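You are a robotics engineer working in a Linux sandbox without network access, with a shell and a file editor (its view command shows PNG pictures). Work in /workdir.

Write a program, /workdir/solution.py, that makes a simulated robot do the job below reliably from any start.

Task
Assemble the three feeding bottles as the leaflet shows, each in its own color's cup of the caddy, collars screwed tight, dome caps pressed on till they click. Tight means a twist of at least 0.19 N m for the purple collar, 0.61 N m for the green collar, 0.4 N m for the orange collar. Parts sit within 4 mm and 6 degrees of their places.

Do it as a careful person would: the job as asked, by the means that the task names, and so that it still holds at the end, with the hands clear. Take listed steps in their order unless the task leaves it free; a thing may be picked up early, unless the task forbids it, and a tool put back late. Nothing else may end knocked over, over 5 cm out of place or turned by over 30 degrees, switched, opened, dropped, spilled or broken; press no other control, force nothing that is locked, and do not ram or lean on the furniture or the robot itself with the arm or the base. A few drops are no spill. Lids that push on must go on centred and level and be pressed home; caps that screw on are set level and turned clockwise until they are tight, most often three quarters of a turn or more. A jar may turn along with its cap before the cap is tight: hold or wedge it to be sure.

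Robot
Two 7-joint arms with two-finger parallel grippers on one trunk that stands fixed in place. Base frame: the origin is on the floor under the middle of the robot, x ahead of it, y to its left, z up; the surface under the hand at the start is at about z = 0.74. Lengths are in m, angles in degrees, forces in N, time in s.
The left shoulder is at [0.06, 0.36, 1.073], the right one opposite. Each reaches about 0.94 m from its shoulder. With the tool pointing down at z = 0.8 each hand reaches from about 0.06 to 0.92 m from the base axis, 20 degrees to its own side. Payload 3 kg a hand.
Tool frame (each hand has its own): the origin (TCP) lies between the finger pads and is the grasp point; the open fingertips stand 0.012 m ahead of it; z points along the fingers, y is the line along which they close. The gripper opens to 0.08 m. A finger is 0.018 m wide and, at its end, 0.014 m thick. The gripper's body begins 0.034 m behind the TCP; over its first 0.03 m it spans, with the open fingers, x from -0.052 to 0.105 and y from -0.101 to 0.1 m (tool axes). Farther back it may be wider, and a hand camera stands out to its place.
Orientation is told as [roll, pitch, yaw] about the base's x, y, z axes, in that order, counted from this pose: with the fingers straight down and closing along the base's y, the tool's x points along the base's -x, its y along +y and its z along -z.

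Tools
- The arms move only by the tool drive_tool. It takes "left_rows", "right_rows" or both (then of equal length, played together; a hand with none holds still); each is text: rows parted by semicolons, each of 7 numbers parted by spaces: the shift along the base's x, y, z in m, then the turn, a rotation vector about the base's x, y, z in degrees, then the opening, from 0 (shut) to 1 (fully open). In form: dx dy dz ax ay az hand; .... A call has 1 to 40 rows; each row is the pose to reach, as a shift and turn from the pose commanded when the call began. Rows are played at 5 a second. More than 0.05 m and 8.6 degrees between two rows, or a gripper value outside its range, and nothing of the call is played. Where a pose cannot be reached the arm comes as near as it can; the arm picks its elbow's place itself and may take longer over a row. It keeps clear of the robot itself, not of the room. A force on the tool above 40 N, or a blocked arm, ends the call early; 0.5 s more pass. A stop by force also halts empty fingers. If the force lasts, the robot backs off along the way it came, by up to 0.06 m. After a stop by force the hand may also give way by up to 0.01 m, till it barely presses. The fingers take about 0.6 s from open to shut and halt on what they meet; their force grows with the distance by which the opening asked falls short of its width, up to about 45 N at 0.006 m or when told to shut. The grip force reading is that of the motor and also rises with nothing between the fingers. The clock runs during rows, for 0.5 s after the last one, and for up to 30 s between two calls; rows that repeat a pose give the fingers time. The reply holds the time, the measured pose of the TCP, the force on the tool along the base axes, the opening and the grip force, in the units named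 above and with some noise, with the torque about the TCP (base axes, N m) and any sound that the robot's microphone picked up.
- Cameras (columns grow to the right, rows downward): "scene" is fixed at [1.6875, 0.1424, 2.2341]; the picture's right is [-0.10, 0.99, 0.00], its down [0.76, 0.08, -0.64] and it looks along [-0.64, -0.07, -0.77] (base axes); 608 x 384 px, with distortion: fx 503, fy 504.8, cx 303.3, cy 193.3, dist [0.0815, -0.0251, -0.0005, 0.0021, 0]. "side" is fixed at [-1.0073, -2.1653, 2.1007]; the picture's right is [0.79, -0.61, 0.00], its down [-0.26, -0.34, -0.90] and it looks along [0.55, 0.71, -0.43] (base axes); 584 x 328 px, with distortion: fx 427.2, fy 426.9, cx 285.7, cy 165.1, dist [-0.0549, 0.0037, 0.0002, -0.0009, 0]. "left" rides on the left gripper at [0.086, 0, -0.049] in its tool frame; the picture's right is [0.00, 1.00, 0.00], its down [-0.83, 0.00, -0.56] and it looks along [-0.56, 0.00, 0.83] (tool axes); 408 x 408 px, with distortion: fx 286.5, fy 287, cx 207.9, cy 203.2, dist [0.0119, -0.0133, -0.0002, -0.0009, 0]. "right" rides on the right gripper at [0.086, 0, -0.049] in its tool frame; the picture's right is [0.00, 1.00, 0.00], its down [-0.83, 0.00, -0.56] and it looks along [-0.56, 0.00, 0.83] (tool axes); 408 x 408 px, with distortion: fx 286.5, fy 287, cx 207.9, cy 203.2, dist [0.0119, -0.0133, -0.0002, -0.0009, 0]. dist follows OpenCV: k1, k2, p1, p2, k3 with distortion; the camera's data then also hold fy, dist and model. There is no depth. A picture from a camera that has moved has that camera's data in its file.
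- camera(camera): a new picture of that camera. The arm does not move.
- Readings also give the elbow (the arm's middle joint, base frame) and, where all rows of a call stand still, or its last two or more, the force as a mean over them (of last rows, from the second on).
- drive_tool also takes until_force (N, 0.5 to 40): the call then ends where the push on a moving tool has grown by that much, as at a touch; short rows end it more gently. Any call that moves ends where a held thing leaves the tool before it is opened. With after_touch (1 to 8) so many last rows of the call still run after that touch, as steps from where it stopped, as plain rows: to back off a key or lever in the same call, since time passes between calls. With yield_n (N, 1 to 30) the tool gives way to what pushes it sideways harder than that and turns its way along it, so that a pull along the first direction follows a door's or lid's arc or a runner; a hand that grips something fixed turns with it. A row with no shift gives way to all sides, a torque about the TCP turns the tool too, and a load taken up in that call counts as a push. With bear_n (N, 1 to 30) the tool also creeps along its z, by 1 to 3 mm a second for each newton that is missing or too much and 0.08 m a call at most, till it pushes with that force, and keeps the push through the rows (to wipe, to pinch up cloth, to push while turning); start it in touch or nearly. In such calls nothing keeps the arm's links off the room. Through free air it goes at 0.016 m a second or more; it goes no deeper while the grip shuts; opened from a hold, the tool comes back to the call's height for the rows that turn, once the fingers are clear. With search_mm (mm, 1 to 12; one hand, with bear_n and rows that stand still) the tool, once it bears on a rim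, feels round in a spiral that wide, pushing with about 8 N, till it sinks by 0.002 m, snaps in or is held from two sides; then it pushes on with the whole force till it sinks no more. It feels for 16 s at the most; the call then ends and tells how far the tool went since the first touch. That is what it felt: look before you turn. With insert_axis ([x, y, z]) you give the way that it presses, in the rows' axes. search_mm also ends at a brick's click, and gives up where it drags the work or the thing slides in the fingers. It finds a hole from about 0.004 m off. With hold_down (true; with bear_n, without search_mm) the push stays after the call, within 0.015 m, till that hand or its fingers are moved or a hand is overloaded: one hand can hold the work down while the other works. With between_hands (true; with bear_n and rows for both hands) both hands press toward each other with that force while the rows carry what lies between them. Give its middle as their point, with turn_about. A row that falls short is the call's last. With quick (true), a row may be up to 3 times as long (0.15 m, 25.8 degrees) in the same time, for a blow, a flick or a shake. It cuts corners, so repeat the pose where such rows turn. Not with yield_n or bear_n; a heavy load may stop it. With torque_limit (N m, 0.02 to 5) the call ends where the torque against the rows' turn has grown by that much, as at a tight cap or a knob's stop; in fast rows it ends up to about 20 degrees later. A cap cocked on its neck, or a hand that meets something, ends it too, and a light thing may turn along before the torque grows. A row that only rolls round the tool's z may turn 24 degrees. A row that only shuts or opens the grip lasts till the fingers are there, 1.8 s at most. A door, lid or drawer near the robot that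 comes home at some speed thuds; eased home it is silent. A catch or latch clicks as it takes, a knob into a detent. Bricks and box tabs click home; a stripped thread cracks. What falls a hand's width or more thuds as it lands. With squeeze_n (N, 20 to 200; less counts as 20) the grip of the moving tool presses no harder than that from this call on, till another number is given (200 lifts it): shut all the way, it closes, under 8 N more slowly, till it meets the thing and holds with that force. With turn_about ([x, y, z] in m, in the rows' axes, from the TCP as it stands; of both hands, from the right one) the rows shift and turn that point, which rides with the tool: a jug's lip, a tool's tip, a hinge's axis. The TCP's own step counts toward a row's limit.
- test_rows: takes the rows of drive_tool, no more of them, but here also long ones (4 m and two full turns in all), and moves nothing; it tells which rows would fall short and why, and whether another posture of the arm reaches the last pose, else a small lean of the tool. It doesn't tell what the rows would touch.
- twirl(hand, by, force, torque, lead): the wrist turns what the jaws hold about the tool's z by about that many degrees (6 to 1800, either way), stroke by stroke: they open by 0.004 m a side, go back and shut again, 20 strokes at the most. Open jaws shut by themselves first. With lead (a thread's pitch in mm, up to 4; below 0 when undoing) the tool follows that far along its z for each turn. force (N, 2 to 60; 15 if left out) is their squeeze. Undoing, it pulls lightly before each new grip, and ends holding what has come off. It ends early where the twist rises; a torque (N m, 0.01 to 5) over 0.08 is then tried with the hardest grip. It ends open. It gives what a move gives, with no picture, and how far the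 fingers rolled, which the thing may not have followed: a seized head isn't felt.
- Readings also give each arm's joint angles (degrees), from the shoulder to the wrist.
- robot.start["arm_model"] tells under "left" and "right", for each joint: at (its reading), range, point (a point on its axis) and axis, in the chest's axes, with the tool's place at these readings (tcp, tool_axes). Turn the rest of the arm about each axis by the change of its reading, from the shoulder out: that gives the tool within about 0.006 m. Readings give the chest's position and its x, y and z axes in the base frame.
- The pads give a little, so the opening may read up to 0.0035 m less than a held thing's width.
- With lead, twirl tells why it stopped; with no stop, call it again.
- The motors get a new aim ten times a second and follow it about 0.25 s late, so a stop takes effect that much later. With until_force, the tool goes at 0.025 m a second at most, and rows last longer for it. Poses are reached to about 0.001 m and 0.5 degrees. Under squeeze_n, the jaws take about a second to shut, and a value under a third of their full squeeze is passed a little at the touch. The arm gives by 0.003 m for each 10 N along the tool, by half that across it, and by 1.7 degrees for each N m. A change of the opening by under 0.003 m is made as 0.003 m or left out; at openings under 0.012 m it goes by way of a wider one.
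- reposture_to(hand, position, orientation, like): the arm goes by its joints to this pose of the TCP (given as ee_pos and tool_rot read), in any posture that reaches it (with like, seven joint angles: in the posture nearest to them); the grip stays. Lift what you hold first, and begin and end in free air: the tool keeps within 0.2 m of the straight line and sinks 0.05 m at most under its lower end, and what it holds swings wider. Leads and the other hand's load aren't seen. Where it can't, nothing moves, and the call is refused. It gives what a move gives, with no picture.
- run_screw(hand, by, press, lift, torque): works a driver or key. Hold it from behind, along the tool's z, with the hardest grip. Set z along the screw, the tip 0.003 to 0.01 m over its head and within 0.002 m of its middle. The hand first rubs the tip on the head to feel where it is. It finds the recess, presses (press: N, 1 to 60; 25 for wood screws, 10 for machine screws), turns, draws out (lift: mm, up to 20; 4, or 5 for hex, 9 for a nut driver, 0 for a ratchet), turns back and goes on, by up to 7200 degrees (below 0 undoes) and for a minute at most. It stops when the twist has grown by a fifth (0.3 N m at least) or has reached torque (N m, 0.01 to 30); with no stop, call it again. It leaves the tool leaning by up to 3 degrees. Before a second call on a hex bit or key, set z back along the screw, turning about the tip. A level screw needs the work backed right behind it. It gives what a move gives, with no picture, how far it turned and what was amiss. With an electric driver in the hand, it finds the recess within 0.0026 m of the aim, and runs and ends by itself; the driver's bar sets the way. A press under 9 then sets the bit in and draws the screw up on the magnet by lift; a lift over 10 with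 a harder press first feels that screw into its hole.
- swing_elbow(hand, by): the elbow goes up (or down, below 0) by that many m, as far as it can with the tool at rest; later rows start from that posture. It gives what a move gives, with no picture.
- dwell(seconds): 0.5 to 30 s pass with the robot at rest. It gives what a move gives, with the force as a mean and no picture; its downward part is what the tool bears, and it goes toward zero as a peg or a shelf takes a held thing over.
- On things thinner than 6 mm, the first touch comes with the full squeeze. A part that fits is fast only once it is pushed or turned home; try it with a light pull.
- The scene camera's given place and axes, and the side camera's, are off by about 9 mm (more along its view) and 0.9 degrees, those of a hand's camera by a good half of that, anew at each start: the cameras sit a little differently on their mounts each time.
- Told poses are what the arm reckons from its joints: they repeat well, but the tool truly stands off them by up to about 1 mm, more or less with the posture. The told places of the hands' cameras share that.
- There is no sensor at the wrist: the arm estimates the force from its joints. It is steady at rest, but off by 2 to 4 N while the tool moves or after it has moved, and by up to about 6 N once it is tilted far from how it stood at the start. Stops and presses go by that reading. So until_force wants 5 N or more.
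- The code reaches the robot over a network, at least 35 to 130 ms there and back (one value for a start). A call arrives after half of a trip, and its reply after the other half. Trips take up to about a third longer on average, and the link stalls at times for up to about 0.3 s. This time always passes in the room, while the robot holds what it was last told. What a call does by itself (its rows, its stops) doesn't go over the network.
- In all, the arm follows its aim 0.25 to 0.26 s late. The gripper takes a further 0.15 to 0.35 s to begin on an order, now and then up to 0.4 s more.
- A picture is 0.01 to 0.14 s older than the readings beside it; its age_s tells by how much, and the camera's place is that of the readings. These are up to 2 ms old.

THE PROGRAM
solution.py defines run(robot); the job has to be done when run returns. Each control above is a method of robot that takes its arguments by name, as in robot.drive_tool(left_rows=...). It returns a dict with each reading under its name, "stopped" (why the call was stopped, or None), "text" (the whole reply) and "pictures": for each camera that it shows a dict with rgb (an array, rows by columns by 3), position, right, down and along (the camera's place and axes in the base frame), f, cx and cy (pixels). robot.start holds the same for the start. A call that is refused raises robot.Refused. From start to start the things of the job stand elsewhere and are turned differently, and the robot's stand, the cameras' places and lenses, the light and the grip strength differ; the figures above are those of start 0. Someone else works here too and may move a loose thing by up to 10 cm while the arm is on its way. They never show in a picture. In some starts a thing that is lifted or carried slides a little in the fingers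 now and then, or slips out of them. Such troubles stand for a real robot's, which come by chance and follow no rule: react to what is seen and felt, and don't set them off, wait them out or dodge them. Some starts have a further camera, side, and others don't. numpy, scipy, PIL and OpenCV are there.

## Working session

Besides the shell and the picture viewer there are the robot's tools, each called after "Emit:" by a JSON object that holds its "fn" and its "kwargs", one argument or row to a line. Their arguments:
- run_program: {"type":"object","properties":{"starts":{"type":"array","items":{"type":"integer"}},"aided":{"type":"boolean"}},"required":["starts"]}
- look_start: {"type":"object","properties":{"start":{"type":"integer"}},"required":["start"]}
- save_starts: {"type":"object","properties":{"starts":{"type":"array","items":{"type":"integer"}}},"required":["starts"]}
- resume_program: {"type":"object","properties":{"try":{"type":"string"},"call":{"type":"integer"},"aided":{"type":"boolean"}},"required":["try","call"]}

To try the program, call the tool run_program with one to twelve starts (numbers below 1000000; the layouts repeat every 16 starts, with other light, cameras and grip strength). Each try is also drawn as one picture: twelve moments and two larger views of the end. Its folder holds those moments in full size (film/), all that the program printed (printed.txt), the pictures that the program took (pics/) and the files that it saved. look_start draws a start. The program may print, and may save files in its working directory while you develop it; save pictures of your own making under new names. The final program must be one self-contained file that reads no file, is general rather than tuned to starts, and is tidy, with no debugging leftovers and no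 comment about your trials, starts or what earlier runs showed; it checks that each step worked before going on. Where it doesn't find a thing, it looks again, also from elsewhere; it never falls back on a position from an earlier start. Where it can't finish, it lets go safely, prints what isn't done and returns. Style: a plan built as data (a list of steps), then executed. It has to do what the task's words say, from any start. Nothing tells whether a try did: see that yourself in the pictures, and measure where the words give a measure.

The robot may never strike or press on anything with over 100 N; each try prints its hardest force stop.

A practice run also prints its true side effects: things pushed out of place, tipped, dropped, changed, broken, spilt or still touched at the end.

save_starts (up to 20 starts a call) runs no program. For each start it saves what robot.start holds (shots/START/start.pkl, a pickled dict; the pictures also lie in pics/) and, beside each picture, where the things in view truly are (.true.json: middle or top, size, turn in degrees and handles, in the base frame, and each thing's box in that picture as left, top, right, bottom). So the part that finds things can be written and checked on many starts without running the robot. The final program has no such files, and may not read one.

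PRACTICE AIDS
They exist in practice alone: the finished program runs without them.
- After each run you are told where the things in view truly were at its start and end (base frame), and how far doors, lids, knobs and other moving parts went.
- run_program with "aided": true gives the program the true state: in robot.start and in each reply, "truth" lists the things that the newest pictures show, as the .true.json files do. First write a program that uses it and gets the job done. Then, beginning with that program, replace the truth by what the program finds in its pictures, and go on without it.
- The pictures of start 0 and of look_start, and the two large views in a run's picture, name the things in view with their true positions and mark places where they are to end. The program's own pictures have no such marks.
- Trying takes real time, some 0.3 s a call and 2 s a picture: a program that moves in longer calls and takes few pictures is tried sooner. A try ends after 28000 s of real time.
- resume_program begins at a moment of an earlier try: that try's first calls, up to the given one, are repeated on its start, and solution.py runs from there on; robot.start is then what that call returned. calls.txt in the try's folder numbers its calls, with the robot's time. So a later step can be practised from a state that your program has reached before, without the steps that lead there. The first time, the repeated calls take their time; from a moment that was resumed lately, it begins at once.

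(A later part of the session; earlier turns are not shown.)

```bash
cd /workdir/dev/src; sed -n 481,960p 60_job.py
```

```text
        self.mover.jaws(arm, 0.0, squeeze_n=squeeze)
        if abs(arm.width - width) > (0.016 if thing.fallen else 0.0045):
            raise Setback(f'the fingers do not hold the {thing}')

    def let_go(self, arm):
        for thing in self.held(arm):
            thing.pinch = None
        arm.load = []
        self.mover.release(arm, arm.width + 0.016)

    def see_held(self, arm, view):
        """Measure how the load sits in the fingers: as taken or lower, unless it plainly isn't."""
        held, (ahead, across, along) = self.held(arm), arm.axes.T
        slid, swung = [thing.copy() for thing in held], [thing.copy() for thing in held]
        others = self.things(held)
        for span, turn in ((0.009, 12.0), (0.003, 3.0)):
            shifts = [Freedom(across, 0.003), Freedom(along, span)]
            swing = [Freedom(across, turn, arm.pos)]
            fit(slid, [view], shifts + swing * (len(held) > 1), slid + others)
            fit(swung, [view], shifts + swing + [Freedom(ahead, span)], swung + others)
        best = swung if swung[0].score > slid[0].score + 0.15 else slid
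        if best[0].score >= FAIR_FIT:
            for thing, copy in zip(held, best):
                thing.take_place_of(copy)
            self.hold(arm, held)

    def upright_pose(self, arm, base, yaw):
        """The pose at which the load stands upright with its base at this point."""
        pitch = upright_pitch(arm.load[0])
        return np.array([*(base - tool_axes(yaw, pitch) @ arm.load[0][1]), yaw, pitch])

    def free_spot(self, arm, takers):
        """The pose at which the arm best sets its load down, to be taken up well again."""
        thing, (left, pitch, height) = arm.load[0][0], best_release(arm.load[0])
        carried = as_carried(arm.load[0], pitch)
        others = self.finished_pile() + self.things([thing, *self.on_caddy()])
        points, depth = self.ground.inland()
        room = np.min([plate_distance(self.cups, points) - 0.04]
                      + [np.linalg.norm((points - other.middle)[:, :2], axis=1)
                         - (0.08 if other.shape.sleeve else 0.03) for other in others], axis=0)
        costs = (np.linalg.norm(points - thing.middle, axis=1) + 1.5 * np.maximum(0.18 - depth, 0.0)
                 + 8.0 * np.maximum((0.12 if thing.fallen else 0.075) - room, 0.0))
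        for point in points[np.argsort(costs)]:
            upright = Thing(*thing.sort, point)

            def pose_for(yaw):
                shift = Rotation.from_euler('z', yaw, degrees=True).apply(carried.middle)
                return pose_at(point - shift, TABLE + height, yaw, pitch)

            if left > 45.0 or any(taker.slack(pose_at(point, TABLE, 0.0)) > 0.02 + 0.13 * thing.fallen
                                  and self.grasp(taker, upright, things=others) for taker in takers):
                for _, pose in self.good_yaws(arm, pose_for, arm.width + 0.016, upright, [], others):
                    axis = heading(pose[3] + bearing(carried.axis))
                    lying = Thing(*thing.sort, point + thing.shape.radius * UP - thing.shape.middle * axis, axis)
                    if left <= 45.0 or self.turning_grasp(lying, others, 15.0):
                        return pose
        raise Setback(f'there is no free place for the {thing}')

    def set_down(self, arm, takers):
        """Put the load on a free part of the table, as upright as the hand allows."""
        thing = self.held(arm)[0]
        self.rise(arm, self.cruise(arm))
        self.see_held(arm, self.look(arm))
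        pose = self.free_spot(arm, takers)
        self.come_over(arm, pose)
        self.expect_no_change(self.look(arm))
        self.descend(arm, raised(pose, 0.014))
        spare = pose[2] - TABLE - hand_depth(pose[4]) - 0.001
        self.lower(arm, raised(pose, -np.clip(spare, 0.0, 0.008)))
        self.let_go(arm)
        if thing.lean < 45.0:
            thing.base, thing.axis = np.array([*thing.base[:2], TABLE]), UP
        self.rise(arm, self.cruise(arm))

    def shift(self, thing, takers):
        """Move a thing to a free place; else a neighbour that is in the way; else shove it."""
        hemmed_in = not self.any_grasp(thing) and self.any_grasp(thing, self.on_caddy())
        for other in sorted(self.loose if hemmed_in else [thing], key=lambda other: apart(other, thing)):
            if apart(other, thing) < 0.15 and (grasp := self.any_grasp(other)):
                fallen = other.fallen
                self.take(grasp[0], other, grasp[1])
                self.set_down(grasp[0], takers if other is thing else self.arms)
                if fallen:
                    self.find_again(other)
                return
        self.shove(thing)

    def shove_start(self, thing, way, far):
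        """The arm and the pose from which shut fingers can push a thing this way, or None."""
        options = []
        heights = (0.05, 0.025, 0.075, 0.098) if thing.shape.sleeve else (thing.shape.middle,)
        for height, up, side, pitch in itertools.product(
                heights, (0.0, 0.012, 0.022), (0, 90, 180, 270), (0.0, -20.0, 20.0)):
            point = thing.at(height)
            z = max(point[2] + up, TABLE + hand_depth(pitch) + 0.005)
            pose, hand = pose_at(point, z, way + side, pitch), hand_points(0.0) @ tool_axes(way + side, pitch).T
            while np.min(thing.distance(pose[:3] + hand)) < 0.003:
                pose[:3] -= 0.004 * heading(way)
            for arm in self.arms if z < thing.bounds[1] - 0.002 else ():
                start = pose_at(pose, z, nearest_turn(pose[3], np.mean(arm.yaws(point))), pitch)
                path = [start + [*(share * far * heading(way)), 0.0, 0.0] for share in (0.0, 0.5, 1.0)]
                if all(self.allowed(arm, at) and self.clearance(arm, at, 0.0, [thing]) > 0.003 for at in path):
                    options.append((abs(height - heights[0]) + up + abs(pitch) / 1000
                                    + 0.05 * self.failures(start), arm, start))
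        return min(options, key=lambda option: option[0])[1:] if options else None

    def shove(self, thing):
        """Push a thing that no grasp can take to where one can."""
        spine = thing.base + np.outer(np.linspace(0.2, 0.8, 4) * thing.shape.height, thing.axis)
        room = min(thing.shape.radius, np.min(self.gap(spine, [thing]))) - 0.004
        ways = bearing(thing.axis) + np.arange(0.0, 360.0, 30.0)
        for far, way in itertools.product((0.04, 0.08, 0.13), ways):
            moved = Thing(thing.kind, thing.colour, thing.base + 0.8 * far * heading(way), thing.axis)
            swept = np.vstack([spine + share * far * heading(way) for share in np.linspace(0.1, 1.1, 8)])
            if (np.min(self.gap(swept, [thing])) > room and self.ground.holds(swept).all()
                    and self.any_grasp(moved, self.things([thing]))
                    and (option := self.shove_start(thing, way, far))):
                break
        else:
            raise Setback(f'the {thing} cannot be reached')
        arm, start = option
        arm.opening = 0.0
        self.failed.append(start)
        self.come_over(arm, start)
        self.expect_no_change(self.look(arm))
        self.descend(arm, start)
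        self.mover.push(arm, start + [*(far * heading(way)), 0.0, 0.0], until_force=15.0)
        self.mover.move(arm, arm.pose - [*(0.006 * heading(way)), 0.0, 0.0])
        self.rise(arm, self.cruise(arm))
        arm.opening, thing.base = 1.0, moved.base
        self.find_again(thing)

    def fetch(self, kind, colour):
        """Take a part with an arm that can work over its cup, by way of the table if need be."""
        cup = self.cup(colour)
        takers = self.serving(cup.base)
        for _ in range(7):
            parts = [thing for thing in self.loose if thing.sort == seated(kind, colour, UP).sort]
            if not takers or not parts:
                raise Setback(f'the {cup} is out of reach' if parts else f'no {kind} is in sight')
            options = [(option[0] + 3.0 * apart(thing, cup) - arm.slack(option[1]),
                        option[1], arm, thing)
                       for arm, thing in itertools.product(takers, parts)
                       if not thing.fallen and (option := self.grasp(arm, thing))]
            if options:
                _, pose, arm, thing = min(options, key=lambda option: option[0])
                self.take(arm, thing, pose)
                return arm, thing
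            self.shift(next((thing for thing in parts if self.any_grasp(thing)), parts[0]), takers)
        raise Setback(f'the {kind} cannot be taken upright')

    # ---- putting a part on the caddy

    def aim_point(self, view, kind, colour, held):
        """Where the axis of the cup, or of what stands in it, is seen."""
        if kind == 'bottle':
            copies = self.fit_caddy([view], 0.008, 4.0, colour, self.loose + held)
            if copies[0].score < 0.35:
                raise Setback('the caddy is not where it was')
            for thing, copy in zip(self.on_caddy(), copies):
                thing.take_place_of(copy)
            return self.cup(colour).base
        below = {'nipple': ['bottle'], 'collar': ['bottle', 'nipple'], 'dome': ['collar']}[kind]
        marks = [self.stacks[colour][name] for name in below]
        if not all([self.sight(view, mark, 0.006) for mark in marks]):
            raise Setback(f'the {colour} bottle is not as it was left')
        return np.mean([mark.base for mark in marks], axis=0)

    def yaw_over(self, arm, pose_for, width, pile, held=()):
        """The best yaw for working on top of a cup and what is piled in it."""
        options = self.good_yaws(arm, pose_for, width, pile[-1], [*pile, *held])
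        if not options:
            raise Setback(f'there is no room for the hand over the {pile[0]}')
        return options[0][1][3]

    def put_on(self, arm, colour):
        """Line the load up over its place and lower it till it touches."""
        held, cup = self.held(arm), self.cup(colour)
        kind = 'bottle' if held[0].shape.sleeve else held[0].kind
        pile = [cup, *(thing for thing in self.stacks[colour].values() if thing not in held)]
        top = max(thing.bounds[1] for thing in pile)
        rest = TABLE + KINDS[kind].seat + {'collar': THREAD_RISE, 'dome': 0.007}.get(kind, 0.0)
        first_touch = {'bottle': top, 'nipple': top, 'collar': rest + 0.009}.get(kind, rest)

        def pose_for(point, z, yaw):
            return self.upright_pose(arm, np.array([*point[:2], z]), yaw)

        yaw = self.yaw_over(arm, lambda yaw: pose_for(cup.base, rest, yaw), arm.width + 0.016, pile, held)
        hover = top + 0.03
        home = rest + {'bottle': 0.006, 'collar': 0.01}.get(kind, 0.003)
        self.travel(arm, arm.drawn_in(pose_for(pile[-1].base, hover, yaw)))
        for _ in range(3):
            view = self.look(arm)
            self.see_held(arm, view)
            point = self.aim_point(view, kind, colour, held)
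            self.mover.move(arm, pose_for(point, top + 0.006, yaw), step=0.02)
            self.mover.settle(arm, pose_for(point, first_touch + 0.006, yaw))
            if self.feel_in(arm, pose_for(point, rest - 0.01, yaw), home):
                return
            self.mover.move(arm, arm.drawn_in(pose_for(point, hover, yaw)), step=0.02, hold=1)
        raise Setback(f'the {held[0]} does not go into its place')

    def feel_in(self, arm, goal, home):
        """Lower the load till its base is below home, trying beside the goal where it hangs."""
        self.lower(arm, goal)
        way = bearing(arm.pos - goal[:3])
        for far, turn in NUDGES:
            if self.held(arm)[0].base[2] < home:
                break
            beside = goal + [*(far * heading(way + turn)), 0.0, 0.0]
            self.mover.move(arm, pose_at(beside, arm.pos[2] + 0.004, *goal[3:]), hold=3)
            self.lower(arm, beside)
        return self.held(arm)[0].base[2] < home

    def check_seat(self, arm, thing, colour, above=0.0):
        """Look at a part from over its cup; it has to be level, centred and low enough."""
        cup = self.cup(colour)
        self.rise(arm, thing.bounds[1] + (0.06 if thing.shape.sleeve else 0.035))
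        view, others = self.look(arm), self.things([thing])
        seat = TABLE + thing.shape.seat + above
        thing.base, thing.axis = np.array([*thing.base[:2], seat]), UP
        level = thing.copy()
        fit([level], [view], sliding(0.005), others)
        free = level.copy()
        if not thing.shape.sleeve:
            fit([free], [view], sliding(0.006) + [Freedom(UP, 0.009)], others)
        if level.score > 0.35 and abs(free.base[2] - seat) < 0.003 and apart(level, cup) < 0.007:
            thing.take_place_of(level)
            return True
        thing.take_place_of(free)
        return False

    def clear_caddy(self, kind, colour):
        """Move away what has fallen onto the caddy, unless it is the part due, in its place."""
        due = seated(kind, colour, self.cup(colour).base)
        column = self.cup(colour).base + np.outer(np.linspace(0.03, 0.16, 14), UP)
        for thing in list(self.loose):
            in_place = thing.sort == due.sort and not thing.fallen and apart(thing, due) < 0.01
            in_way = thing.bounds[0] > TABLE + 0.007 or np.min(thing.distance(column)) < 0.035
            if in_way and not in_place:
                self.shift(thing, self.arms)

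    def seat(self, kind, colour):
        cup = self.cup(colour)
        self.clear_caddy(kind, colour)
        arm, thing = self.fetch(kind, colour)
        if apart(thing, cup) > 0.006 or thing.base[2] > TABLE + thing.shape.seat + 0.009:
            self.put_on(arm, colour)
        if kind == 'dome':
            self.press_home(arm)
        grip = arm.aim
        self.let_go(arm)
        if not self.check_seat(arm, thing, colour, THREAD_RISE if kind == 'collar' else 0.0):
            self.lower(arm, grip)
            self.shut(arm, thing, GENTLE)
            self.hold(arm, [thing])
            raise Setback(f'the {thing} does not sit right')
        self.loose.remove(thing)
        self.stacks[colour].update({kind: thing} if kind in PARTS else
                                   {part: seated(part, colour, thing.base) for part in PARTS[:3]})

    def press_home(self, arm):
        """Press the dome straight down, harder and harder, till it clicks."""
        self.mover.jaws(arm, 0.0, squeeze_n=FIRM)
        clicked = self.press(arm, 32.0)
        self.ease_off(arm)
        dome, = self.held(arm)
        if not clicked and dome.base[2] > TABLE + dome.shape.seat + 0.002:
            raise Setback('the dome does not click')

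    def press(self, arm, force):
        """Press down step by step till the force is there, or till it clicks. True if it did."""
        start, idle = arm.pos[2], arm.force[2]
        for _ in range(16):
            stop = self.mover.push(arm, raised(arm.aim, -0.0025), hold=1)
            if 'snap' in self.mover.heard or 'click' in self.mover.heard:
                return True
            if stop or arm.force[2] - idle > force or arm.pos[2] < start - 0.014:
                break
        return False

    def ease_off(self, arm):
        """Take the pressure off without lifting."""
        self.mover.push(arm, pose_at(arm.aim, arm.pos[2], *arm.aim[3:]), step=0.01, hold=1)

    # ---- screwing

    def nearest_arm(self, colour):
        cup = self.cup(colour)
        arms = self.serving(cup.base)
        if not arms:
            raise Setback(f'the {colour} cup is out of reach')
        return min(arms, key=lambda arm: np.linalg.norm((arm.pos - cup.base)[:2]))

    def grip_collar(self, arm, colour, yaw):
        """Look at the collar from where the hand is, turn to the yaw and take it firmly."""
        collar = self.stacks[colour]['collar']
        arm.opening = (2 * collar.shape.radius + 0.014) / JAW_SPAN
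        above = pose_at(collar.base, TABLE + 0.178, arm.pose[3])
        if np.linalg.norm((arm.pos - above[:3])[:2]) > 0.01:
            self.travel(arm, pose_at(above, above[2], yaw))
        else:
            self.mover.move(arm, above, step=0.02)
            self.mover.spin(arm, yaw)
        if not self.sight(self.look(arm), collar, 0.006):
            raise Setback(f'the {collar} is not where it was')
        self.mover.move(arm, pose_at(collar.base, COLLAR_GRIP_Z + 0.02, yaw), step=0.02)
        self.mover.settle(arm, pose_at(collar.base, COLLAR_GRIP_Z + 0.001, yaw))
        self.shut(arm, collar, FIRM)

    def run_down(self, colour):
        """Screw the collar on, pressing so that the bottle stays put, till it sinks no more."""
        arm, collar = self.nearest_arm(colour), self.stacks[colour]['collar']
        low, high = arm.yaws(collar.base)
        low, high, sunk = low + 15.0, high - 15.0, 0.0
        lead = THREAD_PITCH * (high - low) / 360.0
        for _ in range(6):
            self.grip_collar(arm, colour, high)
            self.press(arm, 10.0)
            before = arm.pos[2]
            stop = self.mover.push(arm, pose_at(arm.aim, arm.aim[2] - lead / 2, low), turn=15.0, hold=1)
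            sank = before - arm.pos[2]
            self.ease_off(arm)
            self.let_go(arm)
            if stop:
                raise Setback(stop)
            sunk += sank
            collar.base = collar.base - sank * UP
            if sank < 0.6 * lead and sunk > 0.6 * THREAD_RISE:
                break
        if not self.check_seat(arm, collar, colour):
            raise Setback(f'the {collar} has not gone down its thread')

    def tighten(self, colour):
        """Lift the bottle by its collar, hold it with the other hand, twist, and put it back."""
        if not self.stacks[colour]:
            self.seat('assembly', colour)
        arm, stack = self.nearest_arm(colour), self.stacks[colour]
        holder, body = self.mover.other(arm), list(stack.values())
        yaw = self.yaw_over(arm, lambda yaw: pose_at(stack['collar'].base, COLLAR_GRIP_Z, yaw),
                            0.07, [self.cup(colour), *body])
        self.grip_collar(arm, colour, yaw)
        for thing in body:
            thing.base = np.array([*stack['collar'].base[:2], thing.base[2]])
        self.hold(arm, body)
        self.mover.move(arm, raised(arm.pose, 0.04), step=0.01)
        self.travel(arm, mirrored(arm, STATION))
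        self.see_held(arm, self.look(arm))
        bottle, way = stack['bottle'], arm.sign * 75.0
        grip = np.array([*(bottle.at(0.04) - 0.003 * heading(way)), way, -90.0])
        back = np.array([*heading(way), 0.0, 0.0])
        path = [raised(grip - 0.15 * back, 0.05) + [0, 0, 0, 0, 45.0], grip - 0.10 * back]
        holder.opening = 1.0
        for pose in path:
            self.mover.move(holder, pose)
        try:
            self.mover.move(holder, grip, step=0.02, hold=1)
            self.shut(holder, bottle, FIRM)
            twist = self.twist(arm, holder, TIGHT[colour] + TIGHT_MARGIN)
        finally:
            self.mover.release(holder, JAW_SPAN)
            for pose in [*path[::-1], mirrored(holder, PARK)]:
                self.mover.move(holder, pose)
        self.put_back(arm, colour)
        if twist < TIGHT[colour] + TIGHT_MARGIN:
            raise Setback(f'the {colour} collar is not tight')

    def put_back(self, arm, colour):
        stack = self.stacks[colour]
        self.put_on(arm, colour)
        self.let_go(arm)
        for thing in stack.values():
            thing.base, thing.axis = np.array([*thing.base[:2], TABLE + thing.shape.seat]), UP
        if not self.check_seat(arm, stack['collar'], colour):
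            raise Setback(f'the {colour} bottle does not sit right')

    def twist(self, arm, holder, goal):
        """Turn the collar in small steps till both arms feel the twist. Returns the most felt."""
        def felt():
            return (arm.torque[2] - holder.torque[2]) / 2

        self.mover.push(arm, arm.aim, hold=3)
        idle, twist, most = felt(), 0.0, 0.0
        while most < goal and arm.aim[3] > arm.yaws(arm.pos)[0] + 10.0:
            turn = np.clip((goal + 0.1 - twist) / 0.25, 1.0, 4.0)
            if self.mover.push(arm, arm.aim - [0, 0, 0, turn, 0], hold=3):
                break
            twist = felt() - idle
            most = max(most, twist)
        self.mover.push(arm, arm.aim + [0, 0, 0, max(twist, 0.0) / 0.3, 0], hold=1)
        return most

    # ---- making room, and getting out of trouble

    def finished_pile(self, colours=COLOURS):
        """The caddy as it will stand once these bottles are assembled."""
        return self.cups + [seated(kind, colour, self.cup(colour).base)
                            for colour in colours for kind in PARTS]

    def make_room(self, colour):
        """Move aside the small parts that the hand could not take once this bottle is assembled."""
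        pile = self.finished_pile(COLOURS[:COLOURS.index(colour) + 1])
        small = [thing for thing in self.loose if not thing.shape.sleeve]
        for thing in small:
            later = pile + [other for other in small if other is not thing]
            if not self.any_grasp(thing, later) and self.any_grasp(thing):
                self.shift(thing, self.arms)

    def free_hand(self, arm):
        """Put down what the arm still holds, or open the fingers, and lift the hand clear."""
        held = self.held(arm)
        for _ in range(2 if held else 0):
            self.mover.jaws(arm, 0.0)
        if held and arm.width > 0.012 and len(held) > 1:
            self.put_back(arm, held[0].colour)
        elif held and arm.width > 0.012:
            self.set_down(arm, self.arms)
        elif held or arm.opening == 0.0:
            self.let_go(arm)
            if len(held) > 1:
                self.stacks[held[0].colour].clear()
                self.missing.append(('assembly', held[0].colour))
        if len(held) == 1:
            self.lose(held[0])
        arm.opening = max(arm.opening, 0.6)
        self.park(arm)

    def recover(self):
        """After a setback: empty both hands and look for everything anew."""
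        for arm in sorted(self.arms, key=lambda arm: len(arm.load)):
            self.free_hand(arm)
        self.take_stock()

    # ---- the caddy

    def bring_caddy(self):
        """Slide the caddy nearer, by as little as will do, if a cup is out of reach."""
        if all(self.serving(cup.base) for cup in self.cups):
            return
        middle, options = self.cups[1].base, []
        along = bearing(self.cups[2].base - self.cups[0].base)
        for far, way, turn in itertools.product(
                (0.02, 0.035, 0.045, 0.07, 0.10, 0.14), range(120, 241, 10), range(-24, 25, 4)):
            row = [Thing('cup', cup.colour, middle + far * heading(way)
                         + (k - 1) * CUP_PITCH * heading(along + turn))
                   for k, cup in enumerate(self.cups)]
            slack = min(max(arm.slack(pose_at(cup.base, TABLE + 0.185, 0.0)) for arm in self.arms)
                        for cup in row)
            if slack > 0.004:
                blocking = [thing for thing in self.loose
                            if plate_distance(row, thing.base) < thing.shape.radius + 0.006]
                cost = (far > 0.05) + 0.1 * len(blocking) + far + abs(turn) / 500 - 6.0 * min(slack, 0.015)
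                options.append((cost, row, turn, blocking))
        if not options:
            raise Setback('the caddy cannot be brought within reach')
        _, row, turn, blocking = min(options, key=lambda option: option[0])
        for thing in blocking:
            self.shift(thing, self.arms)
        for k in (1, 0, 2):
            arm, pose = self.any_grasp(self.cups[k]) or (None, None)
            if arm and arm.reaches(pose + [*(row[k].base - self.cups[k].base), turn, 0.0]):
                break
        else:
            raise Setback('the caddy cannot be reached')
        self.take(arm, self.cups[k], pose, FIRM)
        arm.load = []
        shift = row[k].base - self.cups[k].base
        self.mover.move(arm, arm.pose + [*shift, turn, 0.0], step=0.005, turn=2.0)
        self.let_go(arm)
        self.cups = row
        self.rise(arm, TABLE + 0.2)
        if not self.find_caddy([self.look(arm)]):
            raise Setback('the caddy is not where it should be')
```

```bash
cd /workdir/dev; cat src/70_plan.py rec.py hook.py ed.py; cat E.sh R.sh S.sh L.sh
```

```text
# ---------------------------------------------------------------------------- the plan

ATTEMPTS = 8


@dataclass(frozen=True)
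class Step:
    aim: str                  # what is true once the step is done
    call: tuple               # the method of Job that does it, and its arguments
    colour: str = None        # the bottle whose later steps build on it


def build_plan():
    """The steps in the order of the leaflet."""
    def seat(kind, colour):
        return Step(f'{kind} on the {colour} cup', ('seat', kind, colour), colour)

    plan = [Step('cameras aligned', ('align_cameras',)), Step('caddy within reach', ('bring_caddy',))]
    for colour in COLOURS:
        plan += [Step(f'room round the {colour} cup', ('make_room', colour)), seat('bottle', colour)]
    plan += [seat('nipple', colour) for colour in COLOURS]
    for colour in COLOURS:
        plan += [seat('collar', colour),
                 Step(f'{colour} collar screwed down', ('run_down', colour), colour),
                 Step(f'{colour} collar tight', ('tighten', colour), colour)]
    plan += [seat('dome', colour) for colour in COLOURS]
    return plan


def next_step(plan, done, tries):
    """The first step that does not hold, leaving out what builds on a step given up."""
    stuck = set()
    for step in plan:
        if step.call not in done and not (step.colour and step.colour in stuck):
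            if tries[step] < ATTEMPTS:
                return step
            stuck.add(step.colour)
    return None


def attempt(job, aim, action, *arguments):
    """Run one action of the job. True if it worked."""
    try:
        getattr(job, action)(*arguments)
    except (Setback, job.robot.Refused, ValueError) as trouble:
        print(f'{aim}: {trouble}')
        return False
    return True


def run(robot):
    job, plan, tries = Job(robot), build_plan(), Counter()
    if not any(attempt(job, 'looking round', 'survey') for _ in range(2)):
        print('Not done: everything.')
        return
    while step := next_step(plan, job.done, tries):
        tries[step] += 1
        if attempt(job, step.aim, *step.call):
            job.done.add(step.call)
        else:
            any(attempt(job, 'recovering', 'recover') for _ in range(2))
    for arm in job.arms:
        attempt(job, 'clearing the hands', 'free_hand', arm)
    undone = [step.aim for step in plan if step.call not in job.done]
    print('Not done: ' + '; '.join(undone) if undone else 'Done.')

# ---- development recorder (not part of the final program)
import pickle as _pk, time as _time
class _Rec:
    def __init__(s,r):
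        s.r=r; s.start=r.start; s.Refused=r.Refused; s.shots=[]; s.f=open('log.txt','w'); s.last=r.start; s.n=0; s.tag=''
    def log(s,*a): print(*a,file=s.f,flush=True)
    def __getattr__(s,name):
        fn=getattr(s.r,name)
        def call(**k):
            rep=fn(**k); s.n+=1
            if name=='camera':
                c=k['camera']
                s.shots.append(dict(cam=c,n=s.n,tag=s.tag,pic=rep['pictures'][c],truth=rep.get('truth'),read={a:b for a,b in s.last.items() if a not in('pictures','truth','arm_model')}))
                s.log(f'#{s.n} pic {len(s.shots)-1} {c}')
            elif name=='test_rows': s.log(f'#{s.n} test',rep['text'])
            else:
                s.last=rep; o={a:b for a,b in k.items() if not a.endswith('_rows')}
                for h in('left','right'):
                    if h+'_rows' in k or k.get('hand')==h:
                        n=k.get(h+'_rows','').count(';')+1
                        s.log(f"#{s.n} [{rep['clock']:.0f}] {h[0].upper()} {n}r p={rep[h+'_ee_pos']} r={rep[h+'_tool_rot']} F={rep[h+'_contact_force']} Tz={rep[h+'_ft_torque'][2]} w={rep[h+'_gripper_width']} q={[round(v) for v in rep[h+'_joint angles']]} {o or ''}")
                ex=[l for l in rep['text'].split('\n') if not l.startswith(('left_','right_','clock','chest','left joints allow','right joints allow','stops so far','head pan'))]
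                if ex: s.log('    >>',' | '.join(ex).replace('the force on the tool changed by as much as was asked; the commanded pose now lies on the row'+chr(39)+'s line, as far along as the tool got','touch')[:400])
            return rep
        return call
    def save(s): _pk.dump(s.shots,open('shots.pkl','wb'))

import traceback as _tb
_run=run
def _tp(rob,t):
    T=rob.shots[-1]['truth'] if rob.shots else None
    if not T: return ''
    key={'bottle':'feeding','assembly':'feeding','cup':'caddy'}.get(t.kind,t.kind); c=t.at(0.053 if t.shape.sleeve else t.shape.height/2)
    C=[x for x in T if key in x['name'] and (t.kind in('nipple','cup') or t.colour in x['name'])]
    if not C: return 'true:-'
    x=min(C,key=lambda x:np.linalg.norm(np.array(x['centre'])-c)); p=np.array(x['centre'],float)
    if t.kind=='cup': p=p+(COLOURS.index(t.colour)-1)*CUP_PITCH*heading(x['yaw']); p[2]=c[2]
    return f"err={np.round((c-p)*1000,1)} tilt={x['tilt']}"
def run(robot):
    rob=_Rec(robot)
    def D(t): return f'{t} {np.round(t.base,4)} lean={t.lean:.1f} s={t.score:.2f} {_tp(rob,t)}'
    def wrap(name,after=None):
        fn=getattr(Job,name)
        def w(self,*a,**k):
            if after is None: rob.tag=name; rob.log('==',name,*[str(x) if not isinstance(x,Arm) else x.side for x in a if not isinstance(x,(np.ndarray,list))])
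            try: r=fn(self,*a,**k)
            except Setback as e:
                if not getattr(e,'told',0): rob.log('!! setback in',name,e); e.told=1
                raise
            except Exception as e:
                if not getattr(e,'told',0): rob.log('!! EXC in',name,repr(e),_tb.format_exc()); e.told=1
                raise
            if after: rob.log('  --',name,after(self,r,*a))
            return r
        setattr(Job,name,w)
    if not getattr(Job,'wrapped',0):
        Job.wrapped=1
        for n in('seat','run_down','tighten','bring_caddy','set_down','take','put_on','press_home','recover','shift','shove'):
            if hasattr(Job,n): wrap(n)
        wrap('survey',lambda j,r:'\n     '.join(['']+[D(t) for t in j.things()]+[str(np.round(a.mount,4)) for a in j.arms]+[str(np.round(j.ground.foot[10:-10:6],2).tolist())]))
        wrap('take_stock',lambda j,r:f'{len(j.loose)} loose, missing {j.missing} cup '+D(j.cups[1]))
        wrap('examine',lambda j,r,p,c:f'{r} {c} {np.round(p,3)} '+(D(j.loose[-1]) if r else ''))
        wrap('align_cameras',lambda j,r:str([np.round(np.r_[a.mount[:3]*1000,np.degrees(a.mount[3:])],2).tolist() for a in j.arms]))
        wrap('sight',lambda j,r,v,t,*a:f'{r} '+D(t))
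        wrap('see_held',lambda j,r,a,v:D(a.load[0][0])+f' in tool {np.round(a.load[0][1]*1000,1)} {np.round(np.degrees(a.load[0][2][:2]),1)}')
        wrap('aim_point',lambda j,r,v,k,c,h:f'{np.round(r,4)} '+(D(j.cup(c)) if k=='bottle' else ''))
        wrap('check_seat',lambda j,r,a,t,*x:f'{r} '+D(t))
        wrap('twist',lambda j,r,*a:f'{r:.2f}')
    if CHAOS and 'stop' in CHAOS:
        globals().setdefault('_bp',build_plan); globals()['build_plan']=lambda:_bp()[:CHAOS['stop']]
    if CHAOS:
        rng=np.random.default_rng(int(abs(robot.start['left_ee_pos'][0])*1e4)+CHAOS_SEED); cross=getattr(Mover,'cross0',Mover.cross); Mover.cross0=cross; left=[CHAOS_MAX]
        def slip(self,arm,goal):
            if arm.load and left[0] and rng.random()<CHAOS.get('assembly' if len(arm.load)>1 else arm.load[0][0].kind,0) and not arm.load[0][0].fallen and abs(goal[4])<3 and np.linalg.norm((goal-arm.aim)[:2])>0.05:
                left[0]-=1; arm.rebase(); line=[arm.drawn_in(p) for p in arm.line(goal,0.04,7.)]; k=int(max(0,rng.random()*1.5-0.5)*len(line)) if CHAOS_SEED<100 else int(len(line)*rng.uniform(0.65,0.95)); line=(line+[goal]*3)[:k+3]
                if k>36: return cross(self,arm,goal)
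                rows=arm.rows(line).split(';'); w=(arm.width+0.006)/0.08
                rows=[r if i<k else ' '.join(r.split()[:6]+[str(w)]) for i,r in enumerate(rows)]
                arm.read(self.robot.drive_tool(**{arm.side+'_rows':';'.join(rows)}),line[-1][3]); arm.rebase()
                rob.log('** dropped',*[str(l[0]) for l in arm.load],k,'of',len(line)); raise Setback(f'test drop of {arm.load[0][0]} {len(arm.load)}')
            cross(self,arm,goal)
        Mover.cross=slip
    try: _run(rob)
    except Exception: rob.log(_tb.format_exc()); print(_tb.format_exc()[-300:])
    finally: rob.save()
class F:
    def __init__(f,p): f.p='/workdir/dev/'+p; f.s=open(f.p).read()
    def rep(f,a,b):
        assert f.s.count(a)==1,(f.s.count(a),a); f.s=f.s.replace(a,b)
    def between(f,a,b,new):
        assert f.s.count(a)==1,(f.s.count(a),a)
        i=f.s.index(a); j=f.s.index(b,i); f.s=f.s[:i]+new+f.s[j:]
    def save(f): open(f.p,'w').write(f.s)
#!/bin/sh
# events of one run: E.sh RUN [first] [count]
grep -E "^(!!|\*\*|  -- examine|== shove|  -- check_seat False)" /workdir/runs/$1/log.txt | grep -v "test drop" | sed 's/  -- examine/ ex/; s/setback in //; s/something on the table has been moved/MOVED/; s/stopped in row//; s/; the commanded.*//' | sed -E 's/ +/ /g' | cut -c1-140 | uniq -c | sed -E 's/^ +1 //' | tail -n +${2:-1} | head -${3:-20}
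#!/bin/sh
# recoveries of all starts of a run
for d in /workdir/runs/$1_*; do echo "# $d"; grep -E "^(!!|\*\*|  -- examine|== shove|Traceback|[A-Za-z]*Error)" $d/log.txt | grep -v "test drop" | sed 's/  -- examine/ ex/; s/setback in //' | uniq -c | sed -E 's/^ +1 //; s/ +/ /g' | cut -c1-${2:-135}; done
#!/bin/sh
# context of the n-th setback: S.sh RUN n lines
f=$(ls /workdir/runs/$1*/log.txt); n=$(grep -n '^!!' $f | sed -n "$2p" | cut -d: -f1); head -$n $f | tail -${3:-14} | sed -E 's/ q=\[[^]]*\]//' | cut -c1-${4:-170}
#!/bin/sh
# brief log of a run: L.sh RUN [tail lines]
grep -E "^(==|  --|!!|\*\*)" /workdir/runs/$1*/log.txt | cut -c1-170 | tail -${2:-40}
```

```bash
cd /workdir; cat runs/0[23]*/log.txt | grep '>>' | sed -E 's/[0-9.]+/N/g' | cut -c1-150 | sort | uniq -c | sort -rn | head -20; cat dev/t5.py | head -40; cat dev/scores.py; cd dev; python scores.py '03*'
```

```text
    393     >> right hand out of reach, approached as far as the arm can: row N
    368     >> stopped in row N (right hand): touch
    241     >> stopped in row N (left hand): touch
    220     >> left hand out of reach, approached as far as the arm can: row N
    108     >> heard: thud
     61     >> left hand out of reach, approached as far as the arm can: row N (row N: joint N, N at its end (N is at the shoulder); short by N m and N degree
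     53     >> heard: snap
      8     >> stopped in row N (right hand): the held thing left the tool; the commanded pose is now the measured one
      8     >> right hand out of reach, approached as far as the arm can: row N (row N: joint N at its end (N is at the shoulder); short by N m and N degrees)
      5     >> stopped in row N (left hand): the force on the tool passed its limit at N N (the readings are from after the stop); the commanded pose is now t
      4     >> right hand out of reach, approached as far as the arm can: row N (row N: the arm is stretched; short by N m and N degrees)
      4     >> left hand out of reach, approached as far as the arm can: row N (row N: joint N, N, N at its end (N is at the shoulder); short by N m and N deg
      4     >> left hand out of reach, approached as far as the arm can: row N (row N: joint N at its end (N is at the shoulder); short by N m and N degrees)
      3     >> stopped in row N (right hand): the force on the tool passed its limit at N N (the readings are from after the stop); the commanded pose is now 
      3     >> heard: thud, thud
      3     >> heard: thud | stopped in row N (right hand): the held thing left the tool; the commanded pose is now the measured one
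      1     >> stopped in row N (left hand): the held thing left the tool; the commanded pose is now the measured one
      1     >> right hand out of reach, approached as far as the arm can: row N (row N: the arm is stretched; short by N m and N degrees) | heard: thud
      1     >> left hand out of reach, approached as far as the arm can: row N | heard: thud
      1     >> left hand out of reach, approached as far as the arm can: row N (row N: the arm would meet the other arm; short by N m and N degrees)
# propped parts: close looks against the truth
from off import *
import ast
def case(run,idx,kind,colour):
    r='/workdir/runs/'+run; arms,V=load(r)
    M=ast.literal_eval([l for l in open(r+'/log.txt') if 'align_cameras [' in l][-1].split('align_cameras ')[1])
    for a,m in zip(arms.values(),M): a.mount=np.r_[np.array(m[:3])/1000,np.radians(m[3:])]
    vs=[V[i] for i in idx]
    for v in V[:6]+vs: v.remount()
    T0=truths(V[0].truth); G=Ground(V[:6],[t for t in T0 if t.kind=='cup'],[t for t in T0 if t.kind!='cup'])
    T=list({(t['name'],round(t['centre'][0],2),round(t['centre'][1],2)):t for v in V[idx[0]-6:idx[-1]+1] for t in v.truth or []}.values())
    t=[t for t in T if colour in t['name'] and {'bottle':'feeding'}.get(kind,kind) in t['name']][-1]; c=np.array(t['centre'])
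    known=truths([x for x in T if x is not t])
    q=next((x for x in traces(vs,colour,known,G) if np.linalg.norm(x-c)<0.12),None)
    t0=time.time(); b=how_it_lies(kind,colour,[c if q is None else q]+[seated(kind,colour,x.base).middle for x in known if x.kind=="cup" and x.colour==colour],vs,known)
    print(run,idx,t['tilt'],'trace',None if q is None else np.round((q-c)*1000),f'| lean {b.lean:.0f} s={b.score:.2f} err',np.round((b.at(b.shape.height/2)-c)*1000),sum(len(v.edges(b,known)[0]) for v in vs),f't {time.time()-t0:.0f}')
    return b,vs,known,c
if __name__=='__main__':
    ims=[]
    for a in [('036_start0',[86,87,88]),('036_start0',[89,90,91]),('036_start0',[98,99,100]),('036_start10',[75,76,77])]:
        b,vs,known,c=case(*a,'bottle','green' if a[0][-2:]=='t0' else 'purple'); ims+=[draw(v,[b],1,known) for v in vs]
    tile(ims[3:9],3,1,True,'../v/a.png')
import re,glob,collections,numpy as np,sys
D=collections.defaultdict(list)
for f in glob.glob('/workdir/runs/'+sys.argv[1]+'/log.txt'):
    for l in open(f):
        m=re.search(r'^(  -- (sight|see_held|aim_point)|    ) (?:True |False |\[.*?\] )?([a-z ]+?) \[.*s=([\d.]+) err=\[([^]]*)\]',l)
        if m:
            e=np.array(m.group(5).split(),float)
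            if np.abs(e).max()<8: D[(m.group(2) or 'survey',m.group(3))].append(float(m.group(4)))
for w in ('survey','sight','see_held','aim_point'):
    print(w,' | '.join(f"{k[1].replace('purple ','p').replace('green ','g').replace('orange ','o')} {len(D[k])}: "+' '.join(f'{x:.2f}'[1:] for x in np.percentile(D[k],[0,5,50])) for k in sorted(D,key=lambda k:k[1].split()[::-1]) if k[0]==w))
survey gbottle 26: .70 .71 .73 | obottle 26: .62 .62 .70 | pbottle 26: .71 .71 .73 | gcollar 26: .84 .86 .90 | ocollar 26: .60 .75 .90 | pcollar 26: .83 .84 .89 | gcup 26: .76 .81 .86 | ocup 26: .76 .77 .84 | pcup 26: .82 .82 .86 | gdome 26: .69 .69 .76 | odome 26: .59 .60 .77 | pdome 26: .67 .67 .73 | nipple 78: .53 .71 .84
sight gassembly 10: .68 .71 .78 | passembly 12: .70 .71 .78 | gbottle 129: .51 .58 .81 | obottle 206: .39 .44 .75 | pbottle 146: .52 .66 .82 | gcollar 86: .50 .66 .86 | ocollar 93: .63 .77 .92 | pcollar 114: .42 .50 .81 | gcup 2: .48 .49 .62 | gdome 32: .34 .61 .83 | odome 26: .46 .53 .80 | pdome 26: .57 .67 .86 | nipple 227: .54 .64 .85
see_held gassembly 1: .97 .97 .97 | passembly 1: .81 .81 .81 | gbottle 59: .55 .58 .70 | obottle 107: .43 .51 .68 | pbottle 66: .59 .63 .75 | gcollar 13: .69 .73 .87 | ocollar 17: .55 .55 .74 | pcollar 20: .67 .77 .89 | gdome 14: .40 .49 .74 | odome 12: .41 .41 .64 | pdome 37: .42 .43 .52 | nipple 83: .43 .59 .75
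aim_point gcup 36: .61 .67 .86 | ocup 33: .51 .52 .80 | pcup 34: .63 .77 .92
```

```bash
cd /workdir/dev; cat plan.py | head -70; cat t3.py | head -50
```

```text
# planning only, with true places
from off import *
import json
class R:
    Refused=Exception
    def __init__(s,n): s.start=pickle.load(open(f'/workdir/shots/{n}/start.pkl','rb'))
class G(Ground):
    def __init__(s,leaf):
        s.xs,s.ys=(np.arange(lo,hi,CELL) for lo,hi in AREA.T)
        s.cells=np.stack(np.meshgrid(s.xs,s.ys,[TABLE],indexing='ij'),-1)[:,:,0]
        c=np.array(leaf['centre']); al=heading(leaf['yaw']); n=np.cross(UP,al); n*=np.sign(n[0])
        f=c-n*0.0965; s.foot=np.where(np.abs(s.ys-f[1])<0.22,f[0]+(s.ys-f[1])*al[0]/al[1],1.05)
        s.top=(s.cells[...,0]>0.3)&(np.abs(s.cells[...,1])<0.55)&(s.cells[...,0]<s.foot[None])
LEAF={}
for r in RUNS:
    for sh in pickle.load(open(r+'/shots.pkl','rb')):
        for t in sh['truth'] or []:
            if t['name']=='leaflet': LEAF[int(r.split('start')[1])%16]=t
print({k:(v['centre'],v['yaw']) for k,v in LEAF.items()})
for n in eval(sys.argv[1]):
    T={}
    for f in glob.glob(f'/workdir/shots/{n}/pics/*.true.json'):
        d=json.load(open(f)); d=d if isinstance(d,list) else d['things']
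        for t in d: T[(t['name'],tuple(t.get('centre',t.get('middle'))))]=dict(t,centre=t.get('centre',t.get('middle')),tilt=0)
    T=list(T.values()); j=Job(R(n)); th=truths(T); j.cups=[t for t in th if t.kind=='cup']; j.loose=[t for t in th if t.kind!='cup']
    j.ground=G(([t for t in T if t['name']=='leaflet']+[LEAF.get(n,dict(centre=[1.0,0,0.87],yaw=-90))])[0]); out=[]; t0=time.time()
    def take(arm,thing,pose,sq=0):
        out.append(f'{arm.side[0].upper()}:{thing}'+(f'@{pose[4]:.0f}' if pose[4] else '')+(f'(room {j.clearance(arm,pose,j.opening(thing,pose),[thing])*1000:.0f})' if j.clearance(arm,pose,j.opening(thing,pose),[thing])<0.008 else ''))
        arm.pos=pose[:3]; arm.axes=tool_axes(*pose[3:]); arm.pose=pose; j.hold(arm,[thing])
    def set_down(arm,takers):
        thing=arm.load[0][0]; pose=j.free_spot(arm,takers); arm.pos=pose[:3]; arm.axes=tool_axes(*pose[3:]); j.carry(arm); arm.load=[]; thing.axis=UP; thing.pinch=None
        out.append(f'->{thing.base[:2]}')
    j.take=take; j.set_down=set_down
    print(n,len(j.loose),[''.join(a.side[0] for a in j.serving(c.base)) for c in j.cups])
    if not all(j.serving(c.base) for c in j.cups): continue
    try:
        for kind in PARTS:
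            for col in COLOURS:
                if kind=='bottle':
                    k=len(out); j.make_room(col)
                    if len(out)>k: out.insert(k,'ROOM')
                k=len(out); arm,th=j.fetch(kind,col); arm.load=[]; th.pinch=None
                if len(out)==k+1 and 'room' not in out[-1]: out.pop()
                j.loose.remove(th); th.base=np.array([*j.cup(col).base[:2],TABLE+th.shape.seat]); j.stacks[col][kind]=th
    except Setback as e: out.append(f'!! {e}')
    print('    ',' '.join(out),f'{time.time()-t0:.0f}s')
# fallen parts: survey and close look, against the truth
from off import *
import re,ast
def sort_of(n):
    kind='bottle' if 'feeding' in n else 'nipple' if 'nipple' in n else 'collar' if 'collar' in n else 'dome'
    return kind,'orange' if kind=='nipple' else n.split()[0]
ims=[]
for r in sorted(glob.glob('/workdir/runs/030_*')):
    if r.endswith('t9'): continue
    arms,V=load(r); M=ast.literal_eval([l for l in open(r+'/log.txt') if l.startswith('MOUNTS')][0][7:])
    for a,m in zip(arms.values(),M): a.mount=np.array(m)
    for v in V: v.remount()
    T0=truths(V[0].truth); G=Ground(V[:6],[t for t in T0 if t.kind=='cup'],[t for t in T0 if t.kind!='cup'])
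    V=[v for v in V if v.tag]
    S=[v for v in V if v.tag=='survey']
    T={(t['name'],round(t['centre'][0],2),round(t['centre'][1],2)):t for v in S for t in v.truth}.values()
    known=[t for t in truths(list(T))]
    for tag in dict.fromkeys(v.tag for v in V if v.tag!='survey'):
        t=[t for t in T if 'ex '+t['name']+str(t['centre'])==tag][0]; so=sort_of(t['name']); c=np.array(t['centre'])
        others=[o for o in known if np.linalg.norm((o.middle-c)[:2])>0.01]
        t0=time.time(); P=list(traces(S[:6],so[1],others,G)); t1=time.time()
        real=[np.array(x['centre']) for x in T if x['name']!='leaflet' and 'caddy' not in x['name'] and sort_of(x['name'])[1]==so[1]]
        marks=''.join('*' if np.linalg.norm(p-c)<0.035 else 'o' if min(np.linalg.norm(p-x) for x in real)<0.035 else 'x' for p in P)
        if '*' not in marks: print(r[-7:],so,t['tilt'],c,'NOT FOUND',marks); continue
        p=P[marks.index('*')]; vs=[v for v in V if v.tag==tag]
        q=next((x for x in traces(vs,so[1],others,G) if np.linalg.norm(x-p)<0.05),p)
        b=how_it_lies(*so,[q],vs,others); t2=time.time()
        print(r[-7:],*so,t['tilt'],marks,np.round((p-c)*1000),np.round((q-c)*1000),f'| lean {b.lean:.0f} s={b.score:.2f} err',np.round((b.at(b.shape.height/2)-c)*1000),f't {t1-t0:.0f} {t2-t1:.0f}',
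              np.round([neck_contrast(x,vs) for x in (b,Thing(*so,b.at(0.08),-b.axis))],3) if so[0]=='bottle' else '')
```

```bash
cd /workdir; for f in runs/0[23]*/log.txt; do grep -n -B2 'passed its limit' $f | sed -E 's/ q=\[[^]]*\]//; s/\(the readings.*//' | cut -c1-175 | sed "s|^|$(echo $f | cut -c6-16) |" ; done | grep -v '^.\{11,12\} --$' | tail -24
```

```text
027_start4/ 964-#606 [937] L 4r p=[0.4146, 0.2217, 0.8659] r=[0.3, 0.0, 4.7] F=[-0.8, -0.2, -0.3] Tz=0.01 w=0.0559 
027_start4/ 965-#607 [939] L 4r p=[0.4145, 0.2217, 0.8659] r=[0.3, 0.0, 4.7] F=[-0.8, -0.3, -0.2] Tz=0.01 w=0.0677 
027_start4/ 966:!! setback in run_down stopped in row 6 (left hand): the force on the tool passed its limit at 41 N 
027_start4/ 1031-#642 [994] L 5r p=[0.4115, 0.2229, 0.8664] r=[0.7, 0.0, 68.9] F=[-6.9, 4.5, 32.5] Tz=-0.03 w=0.0522 
027_start4/ 1032-#643 [995] L 11r p=[0.4141, 0.2235, 0.8669] r=[0.4, 0.1, 27.8] F=[-0.8, 3.3, 7.9] Tz=-0.16 w=0.0522 
027_start4/ 1033:    >> stopped in row 4 (left hand): the force on the tool passed its limit at 40 N 
027_start4/ 1035-#645 [999] L 4r p=[0.4139, 0.2233, 0.8672] r=[0.3, 0.1, 28.2] F=[-0.4, 1.3, 1.8] Tz=-0.09 w=0.0559 
027_start4/ 1036-#646 [1001] L 4r p=[0.4139, 0.2233, 0.8672] r=[0.3, 0.1, 28.2] F=[-0.2, 1.5, 0.9] Tz=-0.08 w=0.0681 
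027_start4/ 1037:!! setback in run_down stopped in row 4 (left hand): the force on the tool passed its limit at 40 N 
034_start13 76-#43 [73] R 9r p=[0.5404, 0.081, 0.8915] r=[0.1, 0.0, 42.5] F=[0.4, 0.5, 0.6] Tz=0.05 w=0.0261 
034_start13 77-#44 [74] R 4r p=[0.541, 0.0807, 0.809] r=[-0.1, 0.1, 42.5] F=[0.5, 1.8, 2.1] Tz=0.18 w=0.0261 
034_start13 78:    >> stopped in row 4 (right hand): the force on the tool passed its limit at 40 N 
034_start13 79:!! setback in set_down stopped in row 4 (right hand): the force on the tool passed its limit at 40 N 
034_start13 87-#49 [78] R 2r p=[0.5398, 0.0812, 0.8994] r=[-0.2, 0.4, 42.5] F=[1.4, 0.9, -0.8] Tz=0.21 w=0.0261 
034_start13 88-#50 [80] R 4r p=[0.5388, 0.0823, 0.809] r=[-0.1, 0.6, 42.6] F=[1.5, 0.5, 0.0] Tz=0.21 w=0.0261 
034_start13 89:    >> stopped in row 4 (right hand): the force on the tool passed its limit at 40 N 
034_start13 90:!! setback in set_down stopped in row 4 (right hand): the force on the tool passed its limit at 40 N 
039_start12 90-#55 [93] L 4r p=[0.5711, -0.051, 0.8817] r=[-0.1, -0.1, -38.6] F=[-1.6, -0.5, -0.4] Tz=0.02 w=0.0436 
039_start12 91-#56 [95] L 11r p=[0.5713, -0.0509, 0.8515] r=[-0.1, -0.1, -38.6] F=[-0.6, -0.5, 0.4] Tz=0.09 w=0.0437 {'until_force': 6.0}
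039_start12 92:    >> stopped in row 10 (left hand): the force on the tool passed its limit at 40 N 
039_start12 93:!! setback in put_on stopped in row 10 (left hand): the force on the tool passed its limit at 40 N 
039_start3/ 115-#72 [126] R 9r p=[0.6865, -0.5166, 0.8421] r=[-0.2, -0.2, -14.0] F=[1.5, -0.4, 0.8] Tz=0.06 w=0.0589 {'until_force': 6.0}
039_start3/ 116-#73 [127] R 4r p=[0.6864, -0.5166, 0.8422] r=[-0.2, -0.2, -14.0] F=[2.2, -0.8, 0.5] Tz=0.06 w=0.0432 {'squeeze_n': 20}
039_start3/ 117:    >> stopped in row 1 (right hand): the force on the tool passed its limit at 40 N 
```

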